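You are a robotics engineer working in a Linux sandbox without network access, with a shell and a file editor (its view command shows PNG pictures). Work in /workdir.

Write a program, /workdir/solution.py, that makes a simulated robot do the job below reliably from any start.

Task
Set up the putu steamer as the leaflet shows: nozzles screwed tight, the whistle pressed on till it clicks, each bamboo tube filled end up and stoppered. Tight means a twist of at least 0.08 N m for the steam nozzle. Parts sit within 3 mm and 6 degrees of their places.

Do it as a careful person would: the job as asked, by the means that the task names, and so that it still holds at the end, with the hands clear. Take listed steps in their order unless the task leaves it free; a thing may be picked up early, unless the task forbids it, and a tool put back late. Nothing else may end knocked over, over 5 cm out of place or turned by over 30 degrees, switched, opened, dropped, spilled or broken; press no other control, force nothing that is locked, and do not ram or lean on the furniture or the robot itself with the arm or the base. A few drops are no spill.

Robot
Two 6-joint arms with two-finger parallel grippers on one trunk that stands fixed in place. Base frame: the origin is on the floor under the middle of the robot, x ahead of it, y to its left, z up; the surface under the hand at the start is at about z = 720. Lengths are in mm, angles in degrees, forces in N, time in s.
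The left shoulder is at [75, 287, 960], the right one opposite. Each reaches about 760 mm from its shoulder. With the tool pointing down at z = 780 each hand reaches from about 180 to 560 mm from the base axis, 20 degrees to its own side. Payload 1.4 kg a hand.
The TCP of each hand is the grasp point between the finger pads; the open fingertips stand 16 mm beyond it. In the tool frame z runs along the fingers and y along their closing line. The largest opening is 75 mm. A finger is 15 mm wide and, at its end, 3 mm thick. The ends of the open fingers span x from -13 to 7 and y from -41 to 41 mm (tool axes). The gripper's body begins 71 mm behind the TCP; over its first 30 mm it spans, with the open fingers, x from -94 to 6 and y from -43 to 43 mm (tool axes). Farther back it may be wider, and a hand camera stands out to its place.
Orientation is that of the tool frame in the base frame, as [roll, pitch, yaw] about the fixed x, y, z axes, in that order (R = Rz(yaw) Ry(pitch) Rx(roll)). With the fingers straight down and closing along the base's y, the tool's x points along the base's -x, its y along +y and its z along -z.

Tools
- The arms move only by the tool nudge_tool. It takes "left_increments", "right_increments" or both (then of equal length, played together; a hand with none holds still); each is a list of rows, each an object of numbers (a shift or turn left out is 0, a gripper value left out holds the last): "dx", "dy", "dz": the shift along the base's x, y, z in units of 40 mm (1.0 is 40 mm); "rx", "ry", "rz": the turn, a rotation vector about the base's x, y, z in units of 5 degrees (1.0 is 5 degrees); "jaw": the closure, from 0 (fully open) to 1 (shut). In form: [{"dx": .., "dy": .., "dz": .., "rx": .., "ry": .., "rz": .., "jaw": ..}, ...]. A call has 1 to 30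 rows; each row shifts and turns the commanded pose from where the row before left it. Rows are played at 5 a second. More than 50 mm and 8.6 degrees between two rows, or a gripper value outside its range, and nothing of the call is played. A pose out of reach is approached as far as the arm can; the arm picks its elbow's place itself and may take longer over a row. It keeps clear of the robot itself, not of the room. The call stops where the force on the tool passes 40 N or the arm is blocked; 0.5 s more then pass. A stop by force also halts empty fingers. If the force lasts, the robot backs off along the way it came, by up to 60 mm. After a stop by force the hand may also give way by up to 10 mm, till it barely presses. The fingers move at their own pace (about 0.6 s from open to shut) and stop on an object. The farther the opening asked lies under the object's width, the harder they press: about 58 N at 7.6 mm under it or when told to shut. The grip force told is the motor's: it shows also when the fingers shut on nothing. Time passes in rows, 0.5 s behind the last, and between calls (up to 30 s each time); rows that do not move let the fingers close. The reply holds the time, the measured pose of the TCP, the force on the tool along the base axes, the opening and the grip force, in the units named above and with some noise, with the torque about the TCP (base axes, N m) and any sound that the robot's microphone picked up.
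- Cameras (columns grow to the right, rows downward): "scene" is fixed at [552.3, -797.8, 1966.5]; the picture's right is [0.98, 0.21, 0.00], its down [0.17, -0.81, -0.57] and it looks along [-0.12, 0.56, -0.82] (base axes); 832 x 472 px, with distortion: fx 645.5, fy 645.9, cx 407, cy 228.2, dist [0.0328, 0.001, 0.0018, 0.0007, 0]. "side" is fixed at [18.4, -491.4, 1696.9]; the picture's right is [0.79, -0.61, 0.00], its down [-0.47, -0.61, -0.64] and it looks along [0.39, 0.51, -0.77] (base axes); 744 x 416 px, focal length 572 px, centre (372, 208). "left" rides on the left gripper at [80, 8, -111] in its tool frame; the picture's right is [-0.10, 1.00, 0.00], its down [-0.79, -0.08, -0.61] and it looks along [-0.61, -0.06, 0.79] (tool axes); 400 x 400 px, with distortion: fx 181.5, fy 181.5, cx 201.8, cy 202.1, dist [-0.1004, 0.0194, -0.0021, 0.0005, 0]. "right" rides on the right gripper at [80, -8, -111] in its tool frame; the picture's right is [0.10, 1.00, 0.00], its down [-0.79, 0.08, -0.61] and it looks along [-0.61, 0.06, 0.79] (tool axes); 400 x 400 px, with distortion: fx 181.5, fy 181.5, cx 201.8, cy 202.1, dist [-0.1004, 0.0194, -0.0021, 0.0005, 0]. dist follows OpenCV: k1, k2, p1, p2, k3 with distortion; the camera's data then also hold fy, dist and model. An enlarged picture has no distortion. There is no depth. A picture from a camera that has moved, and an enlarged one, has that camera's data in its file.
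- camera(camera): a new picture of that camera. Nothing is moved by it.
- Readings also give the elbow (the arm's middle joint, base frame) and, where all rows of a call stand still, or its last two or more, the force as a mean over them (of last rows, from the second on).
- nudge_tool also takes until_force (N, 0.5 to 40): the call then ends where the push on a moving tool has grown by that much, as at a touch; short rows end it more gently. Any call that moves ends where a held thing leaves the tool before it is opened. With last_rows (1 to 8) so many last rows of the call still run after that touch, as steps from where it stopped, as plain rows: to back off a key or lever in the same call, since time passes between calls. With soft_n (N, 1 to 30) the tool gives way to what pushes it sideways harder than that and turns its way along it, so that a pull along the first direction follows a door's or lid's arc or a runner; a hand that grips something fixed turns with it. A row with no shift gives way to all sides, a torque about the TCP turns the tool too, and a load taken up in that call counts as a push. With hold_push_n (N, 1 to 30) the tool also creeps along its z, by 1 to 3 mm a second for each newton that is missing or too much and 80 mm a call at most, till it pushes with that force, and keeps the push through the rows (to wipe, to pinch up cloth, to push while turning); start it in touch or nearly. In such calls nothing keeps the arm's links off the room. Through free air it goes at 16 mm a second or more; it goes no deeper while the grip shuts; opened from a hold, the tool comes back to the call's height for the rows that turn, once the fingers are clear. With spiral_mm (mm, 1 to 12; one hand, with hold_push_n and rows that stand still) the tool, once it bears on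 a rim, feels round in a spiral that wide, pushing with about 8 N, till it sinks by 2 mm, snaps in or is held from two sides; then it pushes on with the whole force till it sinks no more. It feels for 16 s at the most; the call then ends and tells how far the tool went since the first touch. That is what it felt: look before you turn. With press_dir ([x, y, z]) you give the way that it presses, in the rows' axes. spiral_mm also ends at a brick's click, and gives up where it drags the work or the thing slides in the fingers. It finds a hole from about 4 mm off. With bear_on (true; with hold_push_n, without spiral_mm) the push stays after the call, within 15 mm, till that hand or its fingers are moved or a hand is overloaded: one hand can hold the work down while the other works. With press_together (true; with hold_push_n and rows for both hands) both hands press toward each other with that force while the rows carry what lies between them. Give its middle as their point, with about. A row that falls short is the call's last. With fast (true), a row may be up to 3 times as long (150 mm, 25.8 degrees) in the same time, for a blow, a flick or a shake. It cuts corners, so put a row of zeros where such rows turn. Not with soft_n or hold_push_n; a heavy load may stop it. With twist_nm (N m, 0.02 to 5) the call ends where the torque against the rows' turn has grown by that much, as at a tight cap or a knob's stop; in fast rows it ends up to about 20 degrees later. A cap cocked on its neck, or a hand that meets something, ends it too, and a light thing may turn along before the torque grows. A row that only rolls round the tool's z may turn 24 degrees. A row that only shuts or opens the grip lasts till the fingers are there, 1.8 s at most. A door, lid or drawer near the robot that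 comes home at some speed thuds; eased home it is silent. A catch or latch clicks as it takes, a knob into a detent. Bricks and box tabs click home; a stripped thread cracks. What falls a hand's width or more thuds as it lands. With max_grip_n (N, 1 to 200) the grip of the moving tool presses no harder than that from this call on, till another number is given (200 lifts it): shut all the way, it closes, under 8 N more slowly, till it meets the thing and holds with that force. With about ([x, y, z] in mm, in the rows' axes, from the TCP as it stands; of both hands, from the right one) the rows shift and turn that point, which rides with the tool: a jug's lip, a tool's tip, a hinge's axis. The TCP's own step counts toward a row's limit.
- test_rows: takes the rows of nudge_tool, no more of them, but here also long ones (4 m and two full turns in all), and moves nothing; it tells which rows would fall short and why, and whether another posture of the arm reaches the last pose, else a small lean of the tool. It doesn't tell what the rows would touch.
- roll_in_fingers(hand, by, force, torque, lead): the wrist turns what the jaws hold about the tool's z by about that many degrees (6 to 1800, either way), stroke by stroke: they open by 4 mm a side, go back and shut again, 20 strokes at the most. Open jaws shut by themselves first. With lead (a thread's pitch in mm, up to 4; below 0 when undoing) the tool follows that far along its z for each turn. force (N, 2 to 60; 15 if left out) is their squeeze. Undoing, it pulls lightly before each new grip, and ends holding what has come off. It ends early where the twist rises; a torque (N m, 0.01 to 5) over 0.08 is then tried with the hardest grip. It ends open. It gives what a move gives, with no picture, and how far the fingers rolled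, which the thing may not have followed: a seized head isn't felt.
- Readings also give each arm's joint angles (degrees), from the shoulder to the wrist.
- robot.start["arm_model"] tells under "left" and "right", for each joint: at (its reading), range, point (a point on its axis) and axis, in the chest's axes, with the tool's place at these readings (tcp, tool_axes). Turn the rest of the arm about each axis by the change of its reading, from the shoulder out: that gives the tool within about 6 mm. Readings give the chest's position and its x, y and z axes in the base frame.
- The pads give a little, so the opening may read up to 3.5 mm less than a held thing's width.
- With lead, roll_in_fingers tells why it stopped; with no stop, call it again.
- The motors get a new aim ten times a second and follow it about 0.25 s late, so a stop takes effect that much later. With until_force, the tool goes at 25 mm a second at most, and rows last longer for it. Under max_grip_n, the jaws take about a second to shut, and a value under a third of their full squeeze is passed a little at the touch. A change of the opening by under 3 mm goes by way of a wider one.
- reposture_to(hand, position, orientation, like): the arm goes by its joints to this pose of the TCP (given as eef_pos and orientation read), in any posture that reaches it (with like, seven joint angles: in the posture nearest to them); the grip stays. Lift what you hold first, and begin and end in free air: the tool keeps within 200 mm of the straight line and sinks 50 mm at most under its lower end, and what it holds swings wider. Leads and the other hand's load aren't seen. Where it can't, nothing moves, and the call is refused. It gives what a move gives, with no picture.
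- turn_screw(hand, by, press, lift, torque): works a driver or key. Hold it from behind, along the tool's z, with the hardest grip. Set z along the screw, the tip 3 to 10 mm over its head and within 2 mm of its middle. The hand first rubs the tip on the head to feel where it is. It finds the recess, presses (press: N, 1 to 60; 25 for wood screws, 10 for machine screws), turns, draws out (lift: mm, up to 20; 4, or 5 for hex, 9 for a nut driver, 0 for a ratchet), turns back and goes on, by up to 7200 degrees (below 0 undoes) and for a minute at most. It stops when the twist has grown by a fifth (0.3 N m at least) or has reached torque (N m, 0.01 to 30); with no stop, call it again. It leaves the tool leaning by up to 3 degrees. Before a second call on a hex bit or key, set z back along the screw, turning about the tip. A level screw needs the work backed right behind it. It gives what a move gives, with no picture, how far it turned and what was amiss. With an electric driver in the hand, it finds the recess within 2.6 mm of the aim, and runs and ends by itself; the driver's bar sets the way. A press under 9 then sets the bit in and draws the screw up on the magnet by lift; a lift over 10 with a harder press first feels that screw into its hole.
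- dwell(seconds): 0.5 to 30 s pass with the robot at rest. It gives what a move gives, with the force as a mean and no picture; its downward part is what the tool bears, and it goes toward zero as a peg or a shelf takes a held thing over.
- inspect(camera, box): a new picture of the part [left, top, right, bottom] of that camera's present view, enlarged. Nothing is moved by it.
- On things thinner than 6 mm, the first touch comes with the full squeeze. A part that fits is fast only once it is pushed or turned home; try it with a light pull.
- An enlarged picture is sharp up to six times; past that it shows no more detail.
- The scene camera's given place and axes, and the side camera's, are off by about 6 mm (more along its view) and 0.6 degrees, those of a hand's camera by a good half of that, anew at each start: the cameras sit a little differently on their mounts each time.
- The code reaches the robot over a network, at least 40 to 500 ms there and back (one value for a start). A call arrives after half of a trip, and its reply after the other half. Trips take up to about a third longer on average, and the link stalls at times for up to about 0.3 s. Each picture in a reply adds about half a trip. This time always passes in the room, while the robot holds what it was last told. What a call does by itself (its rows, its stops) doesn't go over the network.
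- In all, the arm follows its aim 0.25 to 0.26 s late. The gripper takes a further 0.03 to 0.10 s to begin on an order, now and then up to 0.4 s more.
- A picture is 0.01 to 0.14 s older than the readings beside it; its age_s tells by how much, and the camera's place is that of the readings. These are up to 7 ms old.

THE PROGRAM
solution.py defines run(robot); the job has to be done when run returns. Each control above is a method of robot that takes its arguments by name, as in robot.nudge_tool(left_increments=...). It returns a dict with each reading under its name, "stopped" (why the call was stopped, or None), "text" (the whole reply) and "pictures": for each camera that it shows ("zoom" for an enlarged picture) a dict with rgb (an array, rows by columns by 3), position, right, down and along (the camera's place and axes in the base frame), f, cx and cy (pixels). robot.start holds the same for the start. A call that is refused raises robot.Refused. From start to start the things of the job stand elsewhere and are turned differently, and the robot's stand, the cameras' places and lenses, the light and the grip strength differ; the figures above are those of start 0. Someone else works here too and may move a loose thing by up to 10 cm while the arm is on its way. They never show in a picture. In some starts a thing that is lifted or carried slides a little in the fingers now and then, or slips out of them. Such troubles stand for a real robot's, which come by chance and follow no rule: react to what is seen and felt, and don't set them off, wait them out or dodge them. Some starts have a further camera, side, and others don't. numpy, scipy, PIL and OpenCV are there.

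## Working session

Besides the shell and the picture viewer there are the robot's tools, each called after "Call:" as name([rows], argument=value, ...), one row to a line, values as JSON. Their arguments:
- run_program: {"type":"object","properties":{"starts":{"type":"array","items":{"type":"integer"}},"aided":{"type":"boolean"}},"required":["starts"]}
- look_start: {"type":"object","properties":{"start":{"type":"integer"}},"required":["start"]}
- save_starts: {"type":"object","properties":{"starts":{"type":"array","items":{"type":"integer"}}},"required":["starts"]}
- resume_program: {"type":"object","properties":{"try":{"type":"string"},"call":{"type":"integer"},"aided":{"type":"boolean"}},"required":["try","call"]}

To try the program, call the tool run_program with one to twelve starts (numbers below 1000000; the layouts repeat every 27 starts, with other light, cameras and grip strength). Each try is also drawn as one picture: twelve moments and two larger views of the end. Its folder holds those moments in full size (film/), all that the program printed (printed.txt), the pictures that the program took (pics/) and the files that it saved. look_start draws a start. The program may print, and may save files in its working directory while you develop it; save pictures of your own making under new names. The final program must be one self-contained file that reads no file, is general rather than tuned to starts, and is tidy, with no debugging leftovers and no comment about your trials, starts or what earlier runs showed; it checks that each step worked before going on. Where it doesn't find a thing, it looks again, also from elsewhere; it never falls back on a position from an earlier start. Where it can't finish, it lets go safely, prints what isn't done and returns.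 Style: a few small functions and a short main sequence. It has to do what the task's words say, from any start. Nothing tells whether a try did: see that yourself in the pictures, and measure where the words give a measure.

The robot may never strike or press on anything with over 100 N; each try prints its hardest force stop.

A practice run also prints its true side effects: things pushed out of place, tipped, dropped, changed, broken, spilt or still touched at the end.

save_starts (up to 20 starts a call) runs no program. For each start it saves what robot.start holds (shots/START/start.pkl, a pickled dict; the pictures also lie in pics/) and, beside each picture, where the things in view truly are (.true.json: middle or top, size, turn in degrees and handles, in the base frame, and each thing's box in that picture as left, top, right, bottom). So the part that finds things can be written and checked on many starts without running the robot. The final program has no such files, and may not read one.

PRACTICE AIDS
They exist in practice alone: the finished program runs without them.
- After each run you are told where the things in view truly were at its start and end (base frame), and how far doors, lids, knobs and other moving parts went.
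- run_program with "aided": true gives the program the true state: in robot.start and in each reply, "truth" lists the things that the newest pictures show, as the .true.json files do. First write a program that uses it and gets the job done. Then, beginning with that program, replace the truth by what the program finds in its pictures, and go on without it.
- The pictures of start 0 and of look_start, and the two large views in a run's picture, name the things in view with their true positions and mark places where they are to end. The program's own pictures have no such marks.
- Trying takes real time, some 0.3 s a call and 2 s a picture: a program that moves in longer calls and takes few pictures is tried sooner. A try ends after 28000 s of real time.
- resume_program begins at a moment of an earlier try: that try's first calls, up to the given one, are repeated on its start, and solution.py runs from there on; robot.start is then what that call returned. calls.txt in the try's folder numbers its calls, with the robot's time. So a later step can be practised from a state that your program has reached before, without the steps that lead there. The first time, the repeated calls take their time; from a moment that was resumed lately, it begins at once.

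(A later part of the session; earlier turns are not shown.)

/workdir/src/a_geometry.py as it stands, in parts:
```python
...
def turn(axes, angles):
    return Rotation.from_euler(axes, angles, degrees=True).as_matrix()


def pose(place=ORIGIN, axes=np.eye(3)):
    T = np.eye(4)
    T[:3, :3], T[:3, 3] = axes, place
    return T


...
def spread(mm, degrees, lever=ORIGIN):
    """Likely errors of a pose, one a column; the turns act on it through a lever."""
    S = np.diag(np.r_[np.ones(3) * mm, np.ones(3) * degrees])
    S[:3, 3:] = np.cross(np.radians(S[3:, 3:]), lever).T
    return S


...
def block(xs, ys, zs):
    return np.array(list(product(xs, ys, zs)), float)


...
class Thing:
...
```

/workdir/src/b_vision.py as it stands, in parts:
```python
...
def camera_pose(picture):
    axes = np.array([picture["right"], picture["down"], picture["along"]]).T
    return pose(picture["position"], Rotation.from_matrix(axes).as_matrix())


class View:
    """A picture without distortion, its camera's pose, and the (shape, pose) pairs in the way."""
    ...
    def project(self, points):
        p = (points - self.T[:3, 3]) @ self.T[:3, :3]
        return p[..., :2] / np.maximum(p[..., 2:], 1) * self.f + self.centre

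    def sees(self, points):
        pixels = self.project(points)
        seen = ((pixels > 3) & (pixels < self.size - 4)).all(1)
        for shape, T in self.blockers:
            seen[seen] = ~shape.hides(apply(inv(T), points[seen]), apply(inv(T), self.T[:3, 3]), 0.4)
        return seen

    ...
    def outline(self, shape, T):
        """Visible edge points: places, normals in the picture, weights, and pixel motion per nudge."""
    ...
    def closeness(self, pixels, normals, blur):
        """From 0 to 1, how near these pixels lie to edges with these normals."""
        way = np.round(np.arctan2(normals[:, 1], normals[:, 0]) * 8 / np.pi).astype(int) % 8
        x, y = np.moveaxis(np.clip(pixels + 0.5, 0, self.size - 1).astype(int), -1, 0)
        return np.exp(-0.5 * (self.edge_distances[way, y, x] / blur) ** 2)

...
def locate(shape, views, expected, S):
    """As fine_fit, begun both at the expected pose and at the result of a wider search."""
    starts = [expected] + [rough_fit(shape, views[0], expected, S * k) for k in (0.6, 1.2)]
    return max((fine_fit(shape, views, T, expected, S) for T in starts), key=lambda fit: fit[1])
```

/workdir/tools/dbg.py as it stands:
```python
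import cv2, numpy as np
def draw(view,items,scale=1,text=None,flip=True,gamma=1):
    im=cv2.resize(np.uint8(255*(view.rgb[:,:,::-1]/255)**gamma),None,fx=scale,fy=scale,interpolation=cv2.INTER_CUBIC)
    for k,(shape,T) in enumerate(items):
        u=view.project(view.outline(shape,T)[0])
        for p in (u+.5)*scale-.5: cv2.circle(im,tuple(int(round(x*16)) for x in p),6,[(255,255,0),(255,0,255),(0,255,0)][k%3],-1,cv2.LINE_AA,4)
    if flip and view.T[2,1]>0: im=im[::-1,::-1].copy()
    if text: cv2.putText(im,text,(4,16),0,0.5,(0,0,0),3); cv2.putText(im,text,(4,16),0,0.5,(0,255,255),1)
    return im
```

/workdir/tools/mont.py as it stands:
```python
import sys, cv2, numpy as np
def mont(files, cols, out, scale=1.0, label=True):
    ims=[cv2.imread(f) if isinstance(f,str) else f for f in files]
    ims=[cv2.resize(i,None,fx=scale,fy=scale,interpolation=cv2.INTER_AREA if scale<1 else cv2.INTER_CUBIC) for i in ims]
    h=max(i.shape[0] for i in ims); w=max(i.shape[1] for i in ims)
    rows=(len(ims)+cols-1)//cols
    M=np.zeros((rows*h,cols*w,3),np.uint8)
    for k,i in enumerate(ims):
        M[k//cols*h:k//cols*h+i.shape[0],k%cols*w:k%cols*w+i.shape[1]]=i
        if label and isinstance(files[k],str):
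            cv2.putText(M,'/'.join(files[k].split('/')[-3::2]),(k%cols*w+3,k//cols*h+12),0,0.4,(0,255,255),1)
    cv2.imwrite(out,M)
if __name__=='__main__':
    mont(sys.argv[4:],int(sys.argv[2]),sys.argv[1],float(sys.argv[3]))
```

Call:
run_program(starts=[2,3,4,5,9,10], aided=true)

```text
start 2: the program ran to its end; ended at 41 s after 44 calls; force stops 0; side effects: none; picture: runs/008_start2/film.png
truly, at the start (base frame, mm): putu boiler middle [521.0, -8.0, 760.0], turned -89.0 degrees; boiler lid middle [399.0, 381.0, 750.0], turned -75.0 degrees; bamboo tube middle [360.0, -166.0, 752.0], turned 65.0 degrees; wooden stopper middle [447.0, -206.0, 740.0], turned -90.0 degrees; bamboo tube middle [527.0, -284.0, 756.0], turned -90.0 degrees; wooden stopper middle [454.0, -268.0, 740.0], turned 56.0 degrees; bamboo tube middle [430.0, -440.0, 756.0], turned -64.0 degrees; wooden stopper middle [499.0, -544.0, 736.0], turned 177.0 degrees; steam nozzle middle [394.0, 96.0, 733.0], turned 64.0 degrees; steam nozzle middle [392.0, -15.0, 733.0], turned -136.0 degrees; steam nozzle middle [332.0, -54.0, 733.0], turned 102.0 degrees; steam whistle middle [364.0, -316.0, 738.0], turned -90.0 degrees; red putu tray middle [411.0, 338.0, 726.0], turned -75.0 degrees; red bamboo tray middle [493.0, -316.0, 726.0], turned -90.0 degrees
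truly, at the end (base frame, mm): putu boiler middle [521.0, -8.0, 760.0], turned -89.0 degrees; boiler lid middle [399.0, 381.0, 750.0], turned -75.0 degrees; bamboo tube middle [360.0, -166.0, 752.0], turned 65.0 degrees; wooden stopper middle [447.0, -206.0, 740.0], turned -90.0 degrees; bamboo tube middle [527.0, -284.0, 756.0], turned -90.0 degrees; wooden stopper middle [454.0, -268.0, 740.0], turned 56.0 degrees; bamboo tube middle [430.0, -440.0, 756.0], turned -64.0 degrees; wooden stopper middle [499.0, -544.0, 736.0], turned 177.0 degrees; steam nozzle middle [394.0, 96.0, 733.0], turned 64.0 degrees; steam nozzle middle [392.0, -15.0, 733.0], turned -136.0 degrees; steam nozzle middle [332.0, -54.0, 733.0], turned 102.0 degrees; steam whistle middle [364.0, -316.0, 738.0], turned -90.0 degrees; red putu tray middle [411.0, 338.0, 726.0], turned -75.0 degrees; red bamboo tray middle [493.0, -316.0, 726.0], turned -90.0 degrees

start 3: the program ran to its end; ended at 33 s after 42 calls; force stops 0; side effects: none; picture: runs/008_start3/film.png
truly, at the start (base frame, mm): putu boiler middle [564.0, 101.0, 760.0], turned -94.0 degrees; boiler lid middle [494.0, 470.0, 750.0], turned -102.0 degrees; bamboo tube middle [574.0, -99.0, 756.0], turned -95.0 degrees; wooden stopper middle [493.0, -68.0, 740.0], turned 47.0 degrees; bamboo tube middle [567.0, -177.0, 756.0], turned -95.0 degrees; wooden stopper middle [502.0, -174.0, 740.0], turned 132.0 degrees; bamboo tube middle [516.0, -330.0, 756.0], turned -68.0 degrees; wooden stopper middle [447.0, -448.0, 736.0], turned 151.0 degrees; steam nozzle middle [428.0, 150.0, 733.0], turned -147.0 degrees; steam nozzle middle [726.0, 345.0, 733.0], turned -87.0 degrees; steam nozzle middle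 [437.0, 90.0, 733.0], turned 169.0 degrees; steam whistle middle [572.0, -338.0, 742.0], turned 41.0 degrees; red putu tray middle [485.0, 426.0, 726.0], turned -102.0 degrees; red bamboo tray middle [530.0, -206.0, 726.0], turned -95.0 degrees
truly, at the end (base frame, mm): putu boiler middle [564.0, 101.0, 760.0], turned -94.0 degrees; boiler lid middle [494.0, 470.0, 750.0], turned -102.0 degrees; bamboo tube middle [574.0, -99.0, 756.0], turned -95.0 degrees; wooden stopper middle [493.0, -68.0, 740.0], turned 47.0 degrees; bamboo tube middle [567.0, -177.0, 756.0], turned -95.0 degrees; wooden stopper middle [502.0, -174.0, 740.0], turned 132.0 degrees; bamboo tube middle [516.0, -330.0, 756.0], turned -68.0 degrees; wooden stopper middle [447.0, -448.0, 736.0], turned 151.0 degrees; steam nozzle middle [428.0, 150.0, 733.0], turned -147.0 degrees; steam nozzle middle [726.0, 345.0, 733.0], turned -87.0 degrees; steam nozzle middle [437.0, 90.0, 733.0], turned 169.0 degrees; steam whistle middle [572.0, -338.0, 742.0], turned 41.0 degrees; red putu tray middle [485.0, 426.0, 726.0], turned -102.0 degrees; red bamboo tray middle [530.0, -206.0, 726.0], turned -95.0 degrees

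start 4: the program ran to its end; ended at 41 s after 44 calls; force stops 0; side effects: none; picture: runs/008_start4/film.png
truly, at the start (base frame, mm): putu boiler middle [523.0, -59.0, 760.0], turned -97.0 degrees; boiler lid middle [499.0, 216.0, 750.0], turned -99.0 degrees; bamboo tube middle [316.0, -209.0, 752.0], turned -57.0 degrees; wooden stopper middle [430.0, -254.0, 740.0], turned -7.0 degrees; bamboo tube middle [527.0, -334.0, 756.0], turned -90.0 degrees; wooden stopper middle [614.0, -341.0, 736.0], turned -162.0 degrees; bamboo tube middle [527.0, -412.0, 756.0], turned -90.0 degrees; wooden stopper middle [700.0, -387.0, 736.0], turned -164.0 degrees; steam nozzle middle [306.0, 125.0, 733.0], turned -24.0 degrees; steam nozzle middle [337.0, 200.0, 733.0], turned 49.0 degrees; steam nozzle middle [408.0, 9.0, 733.0], turned -96.0 degrees; steam whistle middle [565.0, -524.0, 742.0], turned -42.0 degrees; red bamboo tray middle [493.0, -366.0, 726.0], turned -90.0 degrees; red putu tray middle [493.0, 254.0, 726.0], turned -90.0 degrees
truly, at the end (base frame, mm): putu boiler middle [523.0, -59.0, 760.0], turned -97.0 degrees; boiler lid middle [499.0, 216.0, 750.0], turned -99.0 degrees; bamboo tube middle [316.0, -209.0, 752.0], turned -57.0 degrees; wooden stopper middle [430.0, -254.0, 740.0], turned -7.0 degrees; bamboo tube middle [527.0, -334.0, 756.0], turned -90.0 degrees; wooden stopper middle [614.0, -341.0, 736.0], turned -162.0 degrees; bamboo tube middle [527.0, -412.0, 756.0], turned -90.0 degrees; wooden stopper middle [700.0, -387.0, 736.0], turned -164.0 degrees; steam nozzle middle [306.0, 125.0, 733.0], turned -24.0 degrees; steam nozzle middle [337.0, 200.0, 733.0], turned 49.0 degrees; steam nozzle middle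 [408.0, 9.0, 733.0], turned -96.0 degrees; steam whistle middle [565.0, -524.0, 742.0], turned -42.0 degrees; red bamboo tray middle [493.0, -366.0, 726.0], turned -90.0 degrees; red putu tray middle [493.0, 254.0, 726.0], turned -90.0 degrees

start 5: the program ran to its end; ended at 42 s after 44 calls; force stops 0; side effects: none; picture: runs/008_start5/film.png
truly, at the start (base frame, mm): putu boiler middle [614.0, -3.0, 760.0], turned -95.0 degrees; boiler lid middle [608.0, 357.0, 750.0], turned -88.0 degrees; bamboo tube middle [484.0, -136.0, 752.0], turned 159.0 degrees; wooden stopper middle [557.0, -183.0, 740.0], turned 53.0 degrees; bamboo tube middle [627.0, -284.0, 756.0], turned -90.0 degrees; wooden stopper middle [566.0, -265.0, 740.0], turned 26.0 degrees; bamboo tube middle [479.0, -536.0, 752.0], turned 124.0 degrees; wooden stopper middle [635.0, -439.0, 740.0], turned 127.0 degrees; steam nozzle middle [429.0, 226.0, 733.0], turned -139.0 degrees; steam nozzle middle [464.0, 101.0, 733.0], turned -1.0 degrees; steam nozzle middle [484.0, 231.0, 733.0], turned 32.0 degrees; steam whistle middle [558.0, -412.0, 742.0], turned 53.0 degrees
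truly, at the end (base frame, mm): putu boiler middle [614.0, -3.0, 760.0], turned -95.0 degrees; boiler lid middle [608.0, 357.0, 750.0], turned -88.0 degrees; bamboo tube middle [484.0, -136.0, 752.0], turned 159.0 degrees; wooden stopper middle [557.0, -183.0, 740.0], turned 53.0 degrees; bamboo tube middle [627.0, -284.0, 756.0], turned -90.0 degrees; wooden stopper middle [566.0, -265.0, 740.0], turned 26.0 degrees; bamboo tube middle [479.0, -536.0, 752.0], turned 124.0 degrees; wooden stopper middle [635.0, -439.0, 740.0], turned 127.0 degrees; steam nozzle middle [429.0, 226.0, 733.0], turned -139.0 degrees; steam nozzle middle [464.0, 101.0, 733.0], turned -1.0 degrees; steam nozzle middle [484.0, 231.0, 733.0], turned 32.0 degrees; steam whistle middle [558.0, -412.0, 742.0], turned 53.0 degrees; red bamboo tray middle [593.0, -316.0, 726.0], turned -90.0 degrees; red putu tray middle [609.0, 312.0, 726.0], turned -88.0 degrees

start 9: the program ran to its end; ended at 33 s after 42 calls; force stops 0; side effects: none; picture: runs/008_start9/film.png
truly, at the start (base frame, mm): putu boiler middle [515.0, 148.0, 760.0], turned -90.0 degrees; boiler lid middle [508.0, 547.0, 750.0], turned -91.0 degrees; bamboo tube middle [527.0, -56.0, 756.0], turned -90.0 degrees; wooden stopper middle [457.0, -30.0, 740.0], turned -125.0 degrees; bamboo tube middle [527.0, -134.0, 756.0], turned -90.0 degrees; wooden stopper middle [461.0, -134.0, 740.0], turned 114.0 degrees; bamboo tube middle [518.0, -237.0, 756.0], turned -93.0 degrees; wooden stopper middle [433.0, -261.0, 740.0], turned -3.0 degrees; steam nozzle middle [285.0, 310.0, 733.0], turned -163.0 degrees; steam nozzle middle [419.0, 352.0, 738.0], turned -121.0 degrees; steam nozzle middle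 [408.0, 184.0, 733.0], turned 97.0 degrees; steam whistle middle [714.0, -155.0, 738.0], turned -44.0 degrees; red bamboo tray middle [493.0, -166.0, 726.0], turned -90.0 degrees
truly, at the end (base frame, mm): putu boiler middle [515.0, 148.0, 760.0], turned -90.0 degrees; boiler lid middle [508.0, 547.0, 750.0], turned -91.0 degrees; bamboo tube middle [527.0, -56.0, 756.0], turned -90.0 degrees; wooden stopper middle [457.0, -30.0, 740.0], turned -125.0 degrees; bamboo tube middle [527.0, -134.0, 756.0], turned -90.0 degrees; wooden stopper middle [461.0, -134.0, 740.0], turned 114.0 degrees; bamboo tube middle [518.0, -237.0, 756.0], turned -93.0 degrees; wooden stopper middle [433.0, -261.0, 740.0], turned -3.0 degrees; steam nozzle middle [285.0, 310.0, 733.0], turned -163.0 degrees; steam nozzle middle [419.0, 352.0, 738.0], turned -121.0 degrees; steam nozzle middle [408.0, 184.0, 733.0], turned 97.0 degrees; steam whistle middle [714.0, -155.0, 738.0], turned -44.0 degrees; red putu tray middle [507.0, 502.0, 726.0], turned -91.0 degrees; red bamboo tray middle [493.0, -166.0, 726.0], turned -90.0 degrees

start 10: the program ran to its end; ended at 42 s after 42 calls; force stops 0; side effects: none; picture: runs/008_start10/film.png
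truly, at the start (base frame, mm): putu boiler middle [527.0, 143.0, 760.0], turned -89.0 degrees; boiler lid middle [493.0, 499.0, 750.0], turned -90.0 degrees; bamboo tube middle [530.0, -83.0, 756.0], turned -94.0 degrees; wooden stopper middle [438.0, -86.0, 740.0], turned 173.0 degrees; bamboo tube middle [525.0, -161.0, 756.0], turned -94.0 degrees; wooden stopper middle [445.0, -155.0, 740.0], turned -94.0 degrees; bamboo tube middle [521.0, -259.0, 756.0], turned -168.0 degrees; wooden stopper middle [415.0, -270.0, 740.0], turned 135.0 degrees; steam nozzle middle [691.0, 415.0, 733.0], turned 150.0 degrees; steam nozzle middle [302.0, 287.0, 733.0], turned 163.0 degrees; steam nozzle middle [389.0, 113.0, 733.0], turned -128.0 degrees; steam whistle middle [271.0, -186.0, 738.0], turned 102.0 degrees; red bamboo tray middle [488.0, -191.0, 726.0], turned -94.0 degrees
truly, at the end (base frame, mm): putu boiler middle [527.0, 143.0, 760.0], turned -89.0 degrees; boiler lid middle [493.0, 499.0, 750.0], turned -90.0 degrees; bamboo tube middle [530.0, -83.0, 756.0], turned -94.0 degrees; wooden stopper middle [438.0, -86.0, 740.0], turned 173.0 degrees; bamboo tube middle [525.0, -161.0, 756.0], turned -94.0 degrees; wooden stopper middle [445.0, -155.0, 740.0], turned -94.0 degrees; bamboo tube middle [521.0, -259.0, 756.0], turned -168.0 degrees; wooden stopper middle [415.0, -270.0, 740.0], turned 135.0 degrees; steam nozzle middle [691.0, 415.0, 733.0], turned 150.0 degrees; steam nozzle middle [302.0, 287.0, 733.0], turned 163.0 degrees; steam nozzle middle [389.0, 113.0, 733.0], turned -128.0 degrees; steam whistle middle [271.0, -186.0, 738.0], turned 102.0 degrees; red putu tray middle [493.0, 454.0, 726.0], turned -90.0 degrees; red bamboo tray middle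 [488.0, -191.0, 726.0], turned -94.0 degrees
```

```bash
cd /workdir && cat >> src/b_vision.py <<'EOF'
def sweep(shape, view, T, cell):
    """The best shift of T within a square of the table, and how well the outline matches there."""
    points, normals, weights, motion = view.outline(shape, T)
    if weights.sum() < 6:
        return 0.0, T
    some = np.searchsorted(weights.cumsum(), np.linspace(0, weights.sum(), 60, endpoint=False))
    line = np.linspace(-cell / 2, cell / 2, 25)
    shifts = block(line, line, [0])
    blur = max(1.5, norm(motion[0, :, :2]) * cell / 50)
    scores = view.closeness(view.project(points[some] + shifts[:, None]), normals[some], blur).mean(1)
    return scores.max(), pose(shifts[scores.argmax()]) @ T


def scan(kind, view, rests, S):
    """(quality, Thing) for the likeliest places of a thing lying in one of these ways on the table."""
    shape = SHAPES[kind]
    cell = 60 if shape.size < 100 else 150
    cells = block(np.arange(200, 830, cell) + cell / 2, np.arange(-680, 700, cell) + cell / 2, [TABLE])
    hits = [sweep(shape, view, pose(place) @ rest, cell) for place in cells[view.sees(cells)] for rest in rests]
    best = sorted(hits, key=lambda hit: -hit[0])[:10]
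    fits = [locate(shape, [view], T, S) for score, T in best if score > 0.4]
    return [(quality, Thing(kind, T)) for T, quality, _ in fits]


EOF
cat > tools/lib.py <<'EOF'
import glob as _g
for _f in sorted(_g.glob('/workdir/src/*.py')): exec(compile(open(_f).read(),_f,'exec'))
import pickle,time,sys,json
from dbg import draw
from mont import mont
np.set_printoptions(precision=2,suppress=True,linewidth=190)
def true_things(L):
    out={}
    for l in L:
        for t in l[2].get('truth',[]):
            k=t['name'].split()[-1]; T=pose([*t['centre'][:2],t['foot_top_z'][0]+(13 if k=='lid' else 0)],turn('z',t['yaw']+90))
            if k=='leaflet': T=T@pose((-96,0,0))
            out[(k,tuple(t['centre']))]=Thing(k,T)
    return list(out.values())
EOF
cat > tools/t8.py <<'EOF'
from lib import *
for s in sys.argv[1:]:
    L=pickle.load(open(f'runs/008_start{s}/log.pkl','rb')); TR=true_things(L)
    V=[View(r['pictures']['zoom'],camera_pose(r['pictures']['zoom'])) for n,k,r,st,tg in L if tg=='scene' and n=='inspect']
    out=[f'== {s}']
    for kind in ['boiler','lid','tray','leaflet','nozzle','whistle','tube','stopper']:
        t0=time.time(); big=SHAPES[kind].size>100
        rests=[pose((0,0,17 if kind=='lid' else 0),turn('z',a)) for a in range(-20,21,4)] if big else [pose((0,0,2))]
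        F=sorted([(q,t,v) for v in (V[:1] if big else V[1:]) for q,t in scan(kind,v,rests,spread((4,4,6),(.6,.6,2)) if big else spread(2,.5))],key=lambda x:-x[0]); K=[]
        for q,t,v in F:
            if all(norm(t.middle-o.middle)>SHAPES[kind].size/2 for _,o,_ in K): K.append((q,t,v))
        def err(t): return min([norm(t.middle-o.middle) for o in TR if o.kind==kind],default=-1)
        out.append(f'{kind} {time.time()-t0:.1f}s '+' '.join(f"{q:.2f}({err(t):.0f})" if err(t)<35 else f"[{q:.2f}]" for q,t,v in K[:6]))
    print('\n'.join(out))
EOF
export OMP_NUM_THREADS=1 OPENBLAS_NUM_THREADS=1; python3 tools/t8.py 2 3 4 > v/o1 & python3 tools/t8.py 5 9 10 > v/o2; wait; cat v/o1 v/o2
```

```text
== 2
boiler 1.8s 0.71(12) [0.56] [0.45] [0.34]
lid 2.7s 0.63(11) [0.59] [0.54] [0.52] [0.48]
tray 1.8s 0.73(12) [0.72] [0.64] [0.63] [0.60]
leaflet 1.8s 0.87(30) [0.77] [0.73]
nozzle 4.4s 0.83(12) 0.81(11) [0.41] [0.36] [0.36] [0.35]
whistle 3.3s 0.82(11) [0.47] [0.42] [0.42] [0.39] [0.38]
tube 2.8s 0.69(15) 0.67(11) 0.67(12) [0.48] [0.48] [0.44]
stopper 3.2s 0.80(14) 0.77(14) 0.75(14) [0.51] [0.50] [0.50]
== 3
boiler 1.6s [0.72] 0.66(23) [0.49]
lid 2.2s 0.79(14) [0.51] [0.40] [0.31]
tray 1.3s 0.84(15) [0.72]
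leaflet 1.4s [0.81] [0.68]
nozzle 3.0s 0.76(11) 0.58(22) 0.53(25) [0.41] [0.40] [0.39]
whistle 2.2s [0.59] [0.49] [0.46] [0.45] [0.45] [0.43]
tube 1.8s [0.82] 0.71(32) 0.64(27) [0.43] [0.42] [0.40]
stopper 2.3s [0.56] 0.54(32) [0.42] [0.40] [0.39] [0.37]
== 4
boiler 1.4s 0.65(9) [0.62] [0.40] [0.36]
lid 2.1s 0.91(9)
tray 1.2s 0.94(8) [0.76] [0.63]
leaflet 1.2s 0.79(22) [0.72] [0.68]
nozzle 2.9s 0.74(8) 0.70(9) 0.69(8) [0.49] [0.45] [0.43]
whistle 2.2s 0.74(10) [0.43] [0.42] [0.41] [0.40] [0.39]
tube 1.7s 0.82(15) 0.77(12) 0.70(10) [0.45] [0.44] [0.39]
stopper 1.9s 0.71(13) 0.70(15) 0.59(9) [0.48] [0.46] [0.43]
== 5
boiler 1.7s 0.68(13) [0.66] [0.30]
lid 2.7s 0.84(19) [0.57] [0.45] [0.38]
tray 1.7s 0.90(16) [0.79] [0.65]
leaflet 1.8s [0.56] [0.51] [0.40]
nozzle 4.1s 0.73(16) 0.70(16) 0.68(16) [0.39] [0.39] [0.38]
whistle 3.1s 0.75(7) [0.45] [0.44] [0.44] [0.42] [0.41]
tube 3.1s 0.80(12) 0.73(10) 0.69(10) [0.55] [0.55] [0.50]
stopper 2.8s 0.76(8) 0.75(9) 0.74(7) [0.49] [0.46] [0.46]
== 9
boiler 1.6s 0.71(8) [0.56] [0.39]
lid 2.3s 0.81(14) [0.65] [0.63] [0.48]
tray 1.2s 0.85(9) 0.81(12) [0.66]
leaflet 1.2s 0.95(12) [0.77]
nozzle 3.4s 0.74(9) 0.73(8) 0.69(6) [0.45] [0.42] [0.40]
whistle 2.4s 0.74(9) [0.58] [0.46] [0.40] [0.39] [0.38]
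tube 2.3s 0.69(7) 0.68(7) 0.62(7) [0.57] [0.38] [0.37]
stopper 2.5s [0.80] 0.74(7) 0.74(7) 0.73(6) [0.53] [0.47]
== 10
boiler 1.7s 0.63(5) [0.57] [0.56] [0.51]
lid 2.5s 0.90(5) [0.65] [0.55]
tray 1.4s 0.95(8) [0.76]
leaflet 1.3s [0.64] 0.59(14)
nozzle 3.4s 0.83(2) 0.76(3) 0.72(4) [0.47] [0.45] [0.43]
whistle 2.6s [0.47] [0.47] [0.44] [0.43] [0.42] [0.40]
tube 2.3s 0.62(14) 0.62(20) [0.58] [0.49] [0.42] [0.41]
stopper 2.9s 0.74(14) 0.71(15) 0.70(17) [0.52] [0.46] [0.43]
```

```bash
cd /workdir && ls . src tools dev && cat src/a_geometry.py
```

```text
.:
dev
pics
runs
shots
solution.py
src
start0
tools
v

dev:
__pycache__
base0.py
vis0.py

src:
a_geometry.py
b_vision.py

tools:
dbg.py
kin0.py
lib.py
m1.py
mont.py
ov.py
t1.py
t2.py
t3.py
t4.py
t5.py
t6.py
t7.py
t8.py
"""Sets up the putu steamer: lid, nozzles, whistle, bamboo tubes, stoppers.

Things are found and measured by fitting their outlines to the edges in pictures. Each arm
corrects its own readings from those fits, and a held part is steered to its place by sight.
Lengths are in mm and angles in degrees; a pose is a 4 x 4 matrix.
"""
from dataclasses import dataclass
from functools import cached_property, lru_cache
from itertools import product

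import cv2
import numpy as np
from numpy.linalg import inv, norm
from scipy.optimize import least_squares
from scipy.spatial import ConvexHull
from scipy.spatial.transform import Rotation

TABLE = 720.0
ORIGIN = np.zeros(3)
RNG = np.random.default_rng(0)


class Setback(Exception):
    """A step did not work out as it should."""


# ---------------------------------------------------------------- poses

def turn(axes, angles):
    return Rotation.from_euler(axes, angles, degrees=True).as_matrix()


def pose(place=ORIGIN, axes=np.eye(3)):
    T = np.eye(4)
    T[:3, :3], T[:3, 3] = axes, place
    return T


def apply(T, points):
    return np.asarray(points) @ T[:3, :3].T + T[:3, 3]


def raised(T, height):
    return pose((0, 0, height)) @ T


def offset(A, B, point=ORIGIN):
    """The shift of a point riding on A, and the turn, that take A to B."""
    spin = Rotation.from_matrix(B[:3, :3] @ A[:3, :3].T).as_rotvec(degrees=True)
    return np.r_[apply(B, point) - apply(A, point), spin]


def nudged(T, step, point=ORIGIN):
    """T after such a shift and turn."""
    centre, R = apply(T, point), Rotation.from_rotvec(step[3:], degrees=True).as_matrix()
    return pose(centre + step[:3] - R @ centre, R) @ T


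def bearing(vector):
    return np.degrees(np.arctan2(vector[1], vector[0]))


def tilt(T):
    return np.degrees(np.arccos(np.clip(T[2, 2], -1, 1)))


def spread(mm, degrees, lever=ORIGIN):
    """Likely errors of a pose, one a column; the turns act on it through a lever."""
    S = np.diag(np.r_[np.ones(3) * mm, np.ones(3) * degrees])
    S[:3, 3:] = np.cross(np.radians(S[3:, 3:]), lever).T
    return S


# ---------------------------------------------------------------- shapes

class Shape:
    """A body made of convex pieces, each given by its corners."""

    def __init__(self, *pieces, step=2.5, creases=True, shown=lambda a, b: True):
        self.planes, self.balls, edges = [], [], []
        for corners in pieces:
            hull = ConvexHull(corners)
            faces, centre = hull.equations, corners.mean(0)
            self.planes.append(np.unique(faces.round(6), axis=0))
            self.balls.append((centre, norm(corners - centre, axis=1).max()))
            for i, j in np.argwhere(hull.neighbors > np.arange(len(faces))[:, None]):
                normals = faces[i, :3], faces[hull.neighbors[i, j], :3]
                a, b = corners[np.delete(hull.simplices[i], j)]
                if np.dot(*normals) < 0.9999 and shown(a, b):
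                    n = max(1, round(norm(b - a) / step))
                    edges += [(a + (b - a) * (k + 0.5) / n, (b - a) / n, *normals) for k in range(n)]
        self.points, self.tangents, *self.normals = np.array(edges).transpose(1, 0, 2)
        self.sharp = creases & ((self.normals[0] * self.normals[1]).sum(1) < 0.7)
        self.corners = np.vstack(pieces)
        self.middle = (self.corners.min(0) + self.corners.max(0)) / 2
        self.size = 2 * norm(self.corners - self.middle, axis=1).max()

    def hides(self, points, eye, grown=-0.05):
        """For each point, whether the body stands between it and the eye."""
        hidden = np.zeros(len(points), bool)
        for faces in self.planes:
            rate = (eye - points) @ faces[:, :3].T + 1e-9
            t = (grown - points @ faces[:, :3].T - faces[:, 3]) / rate
            hidden |= np.where(rate < 0, t, 0).max(1, initial=0) < np.where(rate > 0, t, 1).min(1, initial=1)
        return hidden

    def outline(self, eye):
        """Indices of the edge points that the eye sees as silhouette or crease."""
        one, other = (((eye - self.points) * n).sum(1) > 0 for n in self.normals)
        i = np.flatnonzero((one != other) | (one & self.sharp))
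        return i[~self.hides(self.points[i], eye)]

    def gaps(self, centres, radii):
        """For each piece that is near, its distance from a set of balls."""
        return [((centres @ faces[:, :3].T + faces[:, 3]).max(1) - radii).min()
                for faces, (centre, reach) in zip(self.planes, self.balls)
                if (norm(centres - centre, axis=1) - radii).min() < reach + 30]


def lathe(*profile, at=ORIGIN, sides=40):
    """Corners of a round piece with this profile of (radius, height) pairs."""
    a = np.arange(sides) * 2 * np.pi / sides
    ring = np.c_[np.cos(a), np.sin(a), 0 * a] * (1 + (np.pi / sides) ** 2 / 4)
    return np.vstack([ring * r + (0, 0, z) for r, z in profile]) + at


def dome(radius, top, fillet):
    return [(radius - fillet * (1 - np.cos(a)), top - fillet * (1 - np.sin(a)))
            for a in np.radians([0, 30, 60, 90])]


def disc(radius, height, sides=40):
    return lathe((radius, height), (radius, height + 0.02), sides=sides)


def block(xs, ys, zs):
    return np.array(list(product(xs, ys, zs)), float)


def slab(half_x, half_y, zs, fillet):
    return np.vstack([lathe(*[(fillet, z) for z in zs], sides=12,
                            at=(i * (half_x - fillet), j * (half_y - fillet), 0))
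                      for i, j in product((1, -1), repeat=2)])


@lru_cache
def fingers(opening):
    """Both fingers in the tool's frame."""
    cuts = [block((-5.3, 5.2), (0, 2.6), [14.2]), block((-31.4, 6.1), (1.1, 7.4), [-14.8]),
            block((-46.7, 7.5), (1.7, 13), [-31.8]), block((-88, 9), (2.5, 24), [-52])]
    pieces = [(np.vstack(pair) + (0, opening / 2, 0)) * (1, side, 1)
              for side in (1, -1) for pair in zip(cuts, cuts[1:])]
    return Shape(*pieces, block((-94, 9), (-45, 45), (-90, -52)), step=1.5, creases=False,
                 shown=lambda a, b: min(a[2], b[2]) > -40 and (a[2] != b[2] or a[2] > 0))


STUDS = [(-28, 70, 0), (-28, 0, 0), (-28, -70, 0)]
PIPE = (36, -86, 0)
HANDLE = np.array([30, 0, 32])
SHAPES = {
    "boiler": Shape(slab(65, 110, (0, 79.5), 4), block((-65.2, -65.1), (-60, 60), (25, 55)), step=4),
    "lid": Shape(block((-68, 68), (-113, 113), (-0.01, 0)),
                 *[lathe((3.8, 0), (3.8, 8.5), (2.9, 10), at=stud, sides=16) for stud in STUDS],
                 lathe((4, 0), (4, 11), (3, 12), at=PIPE, sides=16),
                 *[lathe((5.5, 0), (5.5, 26), at=(30, y, 0), sides=16) for y in (45, -45)],
                 lathe((5.5, -39), (5.5, 39), sides=16) @ turn("x", 90) + HANDLE,
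                 shown=lambda a, b: min(a[2], b[2]) < 20 or norm(a - b) > 10),
    "nozzle": Shape(lathe((12.8, 0), (12.8, 12)), lathe((9, 12), (4.45, 26), sides=24), disc(2.5, 26, 12)),
    "whistle": Shape(lathe((8.95, 0), (8.95, 28)), lathe((10.95, 27.8), *dome(10.95, 36, 3)), disc(4, 36, 16)),
    "tube": Shape(lathe((18, 0), (18, 64)), disc(14, 64)),
    "stopper": Shape(lathe((13, 0), (13, 8)), lathe((20, 8), *dome(20, 14, 1)),
                     lathe((7, 14), (7, 22), sides=24), lathe((9, 22), *dome(9, 32, 2.8), sides=24)),
    "tray": Shape(slab(87.5, 170, (11, 11.02), 15), step=6),
    "leaflet": Shape(np.array([(x, y, z) for x, z in ((0, 0), (141, 265), (141, 264.9), (0.1, 0))
                               for y in (-210, 210)]), step=6),
    "stand": Shape(block((-90, 182), (-450, 450), (805, 862)), step=99),
}


@dataclass(eq=False)
class Thing:
    kind: str
    T: np.ndarray

    @property
    def shape(self):
        return SHAPES[self.kind]

    @property
    def middle(self):
        return apply(self.T, self.shape.middle)
```

```bash
cd /workdir && cat src/b_vision.py && cat tools/lib.py tools/dbg.py tools/mont.py
```

```text
# ---------------------------------------------------------------- pictures

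def camera_pose(picture):
    axes = np.array([picture["right"], picture["down"], picture["along"]]).T
    return pose(picture["position"], Rotation.from_matrix(axes).as_matrix())


class View:
    """A picture without distortion, its camera's pose, and the (shape, pose) pairs in the way."""

    def __init__(self, picture, T, blockers=()):
        self.rgb, self.f, self.T, self.blockers = picture["rgb"], picture["f"], T, list(blockers)
        self.centre = np.array([picture["cx"], picture["cy"]]) - 0.5
        self.size = np.array(self.rgb.shape[1::-1])

    def project(self, points):
        p = (points - self.T[:3, 3]) @ self.T[:3, :3]
        return p[..., :2] / np.maximum(p[..., 2:], 1) * self.f + self.centre

    def sees(self, points):
        pixels = self.project(points)
        seen = ((pixels > 3) & (pixels < self.size - 4)).all(1)
        for shape, T in self.blockers:
            seen[seen] = ~shape.hides(apply(inv(T), points[seen]), apply(inv(T), self.T[:3, 3]), 0.4)
        return seen

    @cached_property
    def slopes(self):
        """Gradients of brightness and of two colour contrasts, in units of the picture's grain."""
        image = cv2.GaussianBlur(np.sqrt(self.rgb.astype(np.float32) + 4), (0, 0), 0.9)
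        image = image @ np.float32([[1, 1, 1], [1, -1, 0], [0.5, 0.5, -1]]).T
        dx, dy = cv2.Scharr(image, -1, 1, 0), cv2.Scharr(image, -1, 0, 1)
        grain = np.percentile(np.hypot(dx, dy)[::3, ::3], 40, axis=(0, 1))
        grain = np.float32(np.maximum(grain, (1.2, 0.5, 0.5)))
        return dx / grain, dy / grain

    @cached_property
    def edge_distances(self):
        """For eight directions, how far each pixel is from an edge that runs that way."""
        best = np.hypot(*self.slopes).argmax(2)[..., None]
        dx, dy = (np.take_along_axis(slope, best, 2)[..., 0] for slope in self.slopes)
        edge = cv2.Canny(np.int16(dx * 50), np.int16(dy * 50), 160, 250, L2gradient=True) > 0
        way = np.arctan2(dy, dx) * 8 / np.pi
        return np.array([cv2.distanceTransform(np.uint8(~(edge & (abs((way - k + 4) % 8 - 4) < 1))),
                                               cv2.DIST_L2, 3) for k in range(8)]).clip(0, 99)

    def outline(self, shape, T):
        """Visible edge points: places, normals in the picture, weights, and pixel motion per nudge."""
        i = shape.outline(apply(inv(T), self.T[:3, 3]))
        i = i[self.sees(apply(T, shape.points[i]))]
        points = apply(T, shape.points[i])
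        pixels = self.project(points)
        along = (self.project(points + 0.01 * shape.tangents[i] @ T[:3, :3].T) - pixels) * 100
        length = norm(along, axis=1) + 1e-9
        moves = [*np.eye(3), *(np.cross(np.radians(a), points - apply(T, shape.middle)) for a in np.eye(3))]
        motion = np.stack([self.project(points + 0.01 * move) - pixels for move in moves], 2) * 100
        return points, along[:, ::-1] * (1, -1) / length[:, None], np.minimum(length / 8, 1), motion

    def closeness(self, pixels, normals, blur):
        """From 0 to 1, how near these pixels lie to edges with these normals."""
        way = np.round(np.arctan2(normals[:, 1], normals[:, 0]) * 8 / np.pi).astype(int) % 8
        x, y = np.moveaxis(np.clip(pixels + 0.5, 0, self.size - 1).astype(int), -1, 0)
        return np.exp(-0.5 * (self.edge_distances[way, y, x] / blur) ** 2)

    def crossings(self, pixels, normals, reach):
        """Where, and how clearly, edges cross the normals within reach of these pixels."""
        steps = np.arange(-reach - 1.0, reach + 2)
        line = pixels[:, None] + steps[:, None] * normals[:, None]
        aside = (normals[:, ::-1] * (1, -1))[:, None]
        slope = np.mean([np.stack([cv2.remap(s, np.float32(line + k * aside), None, cv2.INTER_LINEAR)
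                                   for s in self.slopes], -1) for k in (-1.5, 0, 1.5)], 0)
        across = norm((slope * normals[:, None, None]).sum(-1), axis=-1)
        a, b, c = across[:, :-2], across[:, 1:-1], across[:, 2:]
        peak = (b > a) & (b >= c) & ((slope[:, 1:-1] ** 2).sum((2, 3)) < 1.3 * b * b + 2)
        return steps[1:-1] + peak * 0.5 * (c - a) / np.maximum(2 * b - a - c, 1e-6), peak * b**4 / (b**4 + 81)


def rough_fit(shape, view, T, S):
    """The pose within the errors S of T whose outline lies nearest to the picture's edges."""
    points, normals, weights, motion = view.outline(shape, T)
    if weights.sum() < 3:
        return T
    some = slice(None, None, len(points) // 150 + 1)
    pixels, normals, weights, motion = view.project(points[some]), normals[some], weights[some], motion[some] @ S
    power, ways = np.linalg.eigh(np.einsum("nik,nil->kl", motion, motion) / len(motion))
    tries = np.vstack([np.zeros(6), RNG.normal(size=(2500, 6))])
    for blur in np.geomspace(max(np.sqrt(power.sum()) / 6, 2), 1.5, 6):
        score = view.closeness(pixels + (motion @ tries.T).transpose(2, 0, 1), normals, blur) @ weights
        best = tries[np.argsort(0.004 * (tries**2).sum(1) - score / weights.sum())[:30]]
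        scatter = RNG.normal(size=(600, 6)) * np.minimum(0.4, 0.6 * blur / np.sqrt(abs(power) + 1e-9))
        tries = np.vstack([best, np.repeat(best, 20, 0) + scatter @ ways.T])
    return nudged(T, S @ best[0], shape.middle)


def fine_fit(shape, views, T, expected, S):
    """The pose near T that fits the edges best, the share of its outline found, and its covariance."""
    prior = inv(S @ S.T)
    for blur in (3, 2, 1.2, 0.8):
        found = []
        for view in views:
            points, normals, weights, motion = view.outline(shape, T)
            if len(points):
                found.append((np.einsum("ni,nik->nk", normals, motion), weights,
                              *view.crossings(view.project(points), normals, int(3 * blur) + 1)))
        if not found:
            return T, 0.0, S @ S.T
        motion, weights, places, clarity = (np.concatenate(x) for x in zip(*found))
        step, strayed = np.zeros(6), offset(expected, T, shape.middle)
        for _ in range(6):
            pull = clarity * np.exp(-0.5 * ((places - (motion @ step)[:, None]) / blur) ** 2)
            share = weights / (pull.sum(1) + 0.3) / (2 * blur) ** 2
            firmness = motion.T @ (motion * (share * pull.sum(1))[:, None]) + prior
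            step = np.linalg.solve(firmness, motion.T @ (share * (pull * places).sum(1)) - prior @ strayed)
        T = nudged(T, step, shape.middle)
    hits = (clarity * np.exp(-0.5 * ((places - (motion @ step)[:, None]) / 1.2) ** 2)).max(1)
    return T, hits @ weights / (weights.sum() + 2), inv(firmness)


def locate(shape, views, expected, S):
    """As fine_fit, begun both at the expected pose and at the result of a wider search."""
    starts = [expected] + [rough_fit(shape, views[0], expected, S * k) for k in (0.6, 1.2)]
    return max((fine_fit(shape, views, T, expected, S) for T in starts), key=lambda fit: fit[1])


def sweep(shape, view, T, cell):
    """The best shift of T within a square of the table, and how well the outline matches there."""
    points, normals, weights, motion = view.outline(shape, T)
    if weights.sum() < 6:
        return 0.0, T
    some = np.searchsorted(weights.cumsum(), np.linspace(0, weights.sum(), 60, endpoint=False))
    line = np.linspace(-cell / 2, cell / 2, 25)
    shifts = block(line, line, [0])
    blur = max(1.5, norm(motion[0, :, :2]) * cell / 50)
    scores = view.closeness(view.project(points[some] + shifts[:, None]), normals[some], blur).mean(1)
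    return scores.max(), pose(shifts[scores.argmax()]) @ T


def scan(kind, view, rests, S):
    """(quality, Thing) for the likeliest places of a thing lying in one of these ways on the table."""
    shape = SHAPES[kind]
    cell = 60 if shape.size < 100 else 150
    cells = block(np.arange(200, 830, cell) + cell / 2, np.arange(-680, 700, cell) + cell / 2, [TABLE])
    hits = [sweep(shape, view, pose(place) @ rest, cell) for place in cells[view.sees(cells)] for rest in rests]
    best = sorted(hits, key=lambda hit: -hit[0])[:10]
    fits = [locate(shape, [view], T, S) for score, T in best if score > 0.4]
    return [(quality, Thing(kind, T)) for T, quality, _ in fits]


import glob as _g
for _f in sorted(_g.glob('/workdir/src/*.py')): exec(compile(open(_f).read(),_f,'exec'))
import pickle,time,sys,json
from dbg import draw
from mont import mont
np.set_printoptions(precision=2,suppress=True,linewidth=190)
def true_things(L):
    out={}
    for l in L:
        for t in l[2].get('truth',[]):
            k=t['name'].split()[-1]; T=pose([*t['centre'][:2],t['foot_top_z'][0]+(13 if k=='lid' else 0)],turn('z',t['yaw']+90))
            if k=='leaflet': T=T@pose((-96,0,0))
            out[(k,tuple(t['centre']))]=Thing(k,T)
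    return list(out.values())
import cv2, numpy as np
def draw(view,items,scale=1,text=None,flip=True,gamma=1):
    im=cv2.resize(np.uint8(255*(view.rgb[:,:,::-1]/255)**gamma),None,fx=scale,fy=scale,interpolation=cv2.INTER_CUBIC)
    for k,(shape,T) in enumerate(items):
        u=view.project(view.outline(shape,T)[0])
        for p in (u+.5)*scale-.5: cv2.circle(im,tuple(int(round(x*16)) for x in p),6,[(255,255,0),(255,0,255),(0,255,0)][k%3],-1,cv2.LINE_AA,4)
    if flip and view.T[2,1]>0: im=im[::-1,::-1].copy()
    if text: cv2.putText(im,text,(4,16),0,0.5,(0,0,0),3); cv2.putText(im,text,(4,16),0,0.5,(0,255,255),1)
    return im
import sys, cv2, numpy as np
def mont(files, cols, out, scale=1.0, label=True):
    ims=[cv2.imread(f) if isinstance(f,str) else f for f in files]
    ims=[cv2.resize(i,None,fx=scale,fy=scale,interpolation=cv2.INTER_AREA if scale<1 else cv2.INTER_CUBIC) for i in ims]
    h=max(i.shape[0] for i in ims); w=max(i.shape[1] for i in ims)
    rows=(len(ims)+cols-1)//cols
    M=np.zeros((rows*h,cols*w,3),np.uint8)
    for k,i in enumerate(ims):
        M[k//cols*h:k//cols*h+i.shape[0],k%cols*w:k%cols*w+i.shape[1]]=i
        if label and isinstance(files[k],str):
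            cv2.putText(M,'/'.join(files[k].split('/')[-3::2]),(k%cols*w+3,k//cols*h+12),0,0.4,(0,255,255),1)
    cv2.imwrite(out,M)
if __name__=='__main__':
    mont(sys.argv[4:],int(sys.argv[2]),sys.argv[1],float(sys.argv[3]))
```

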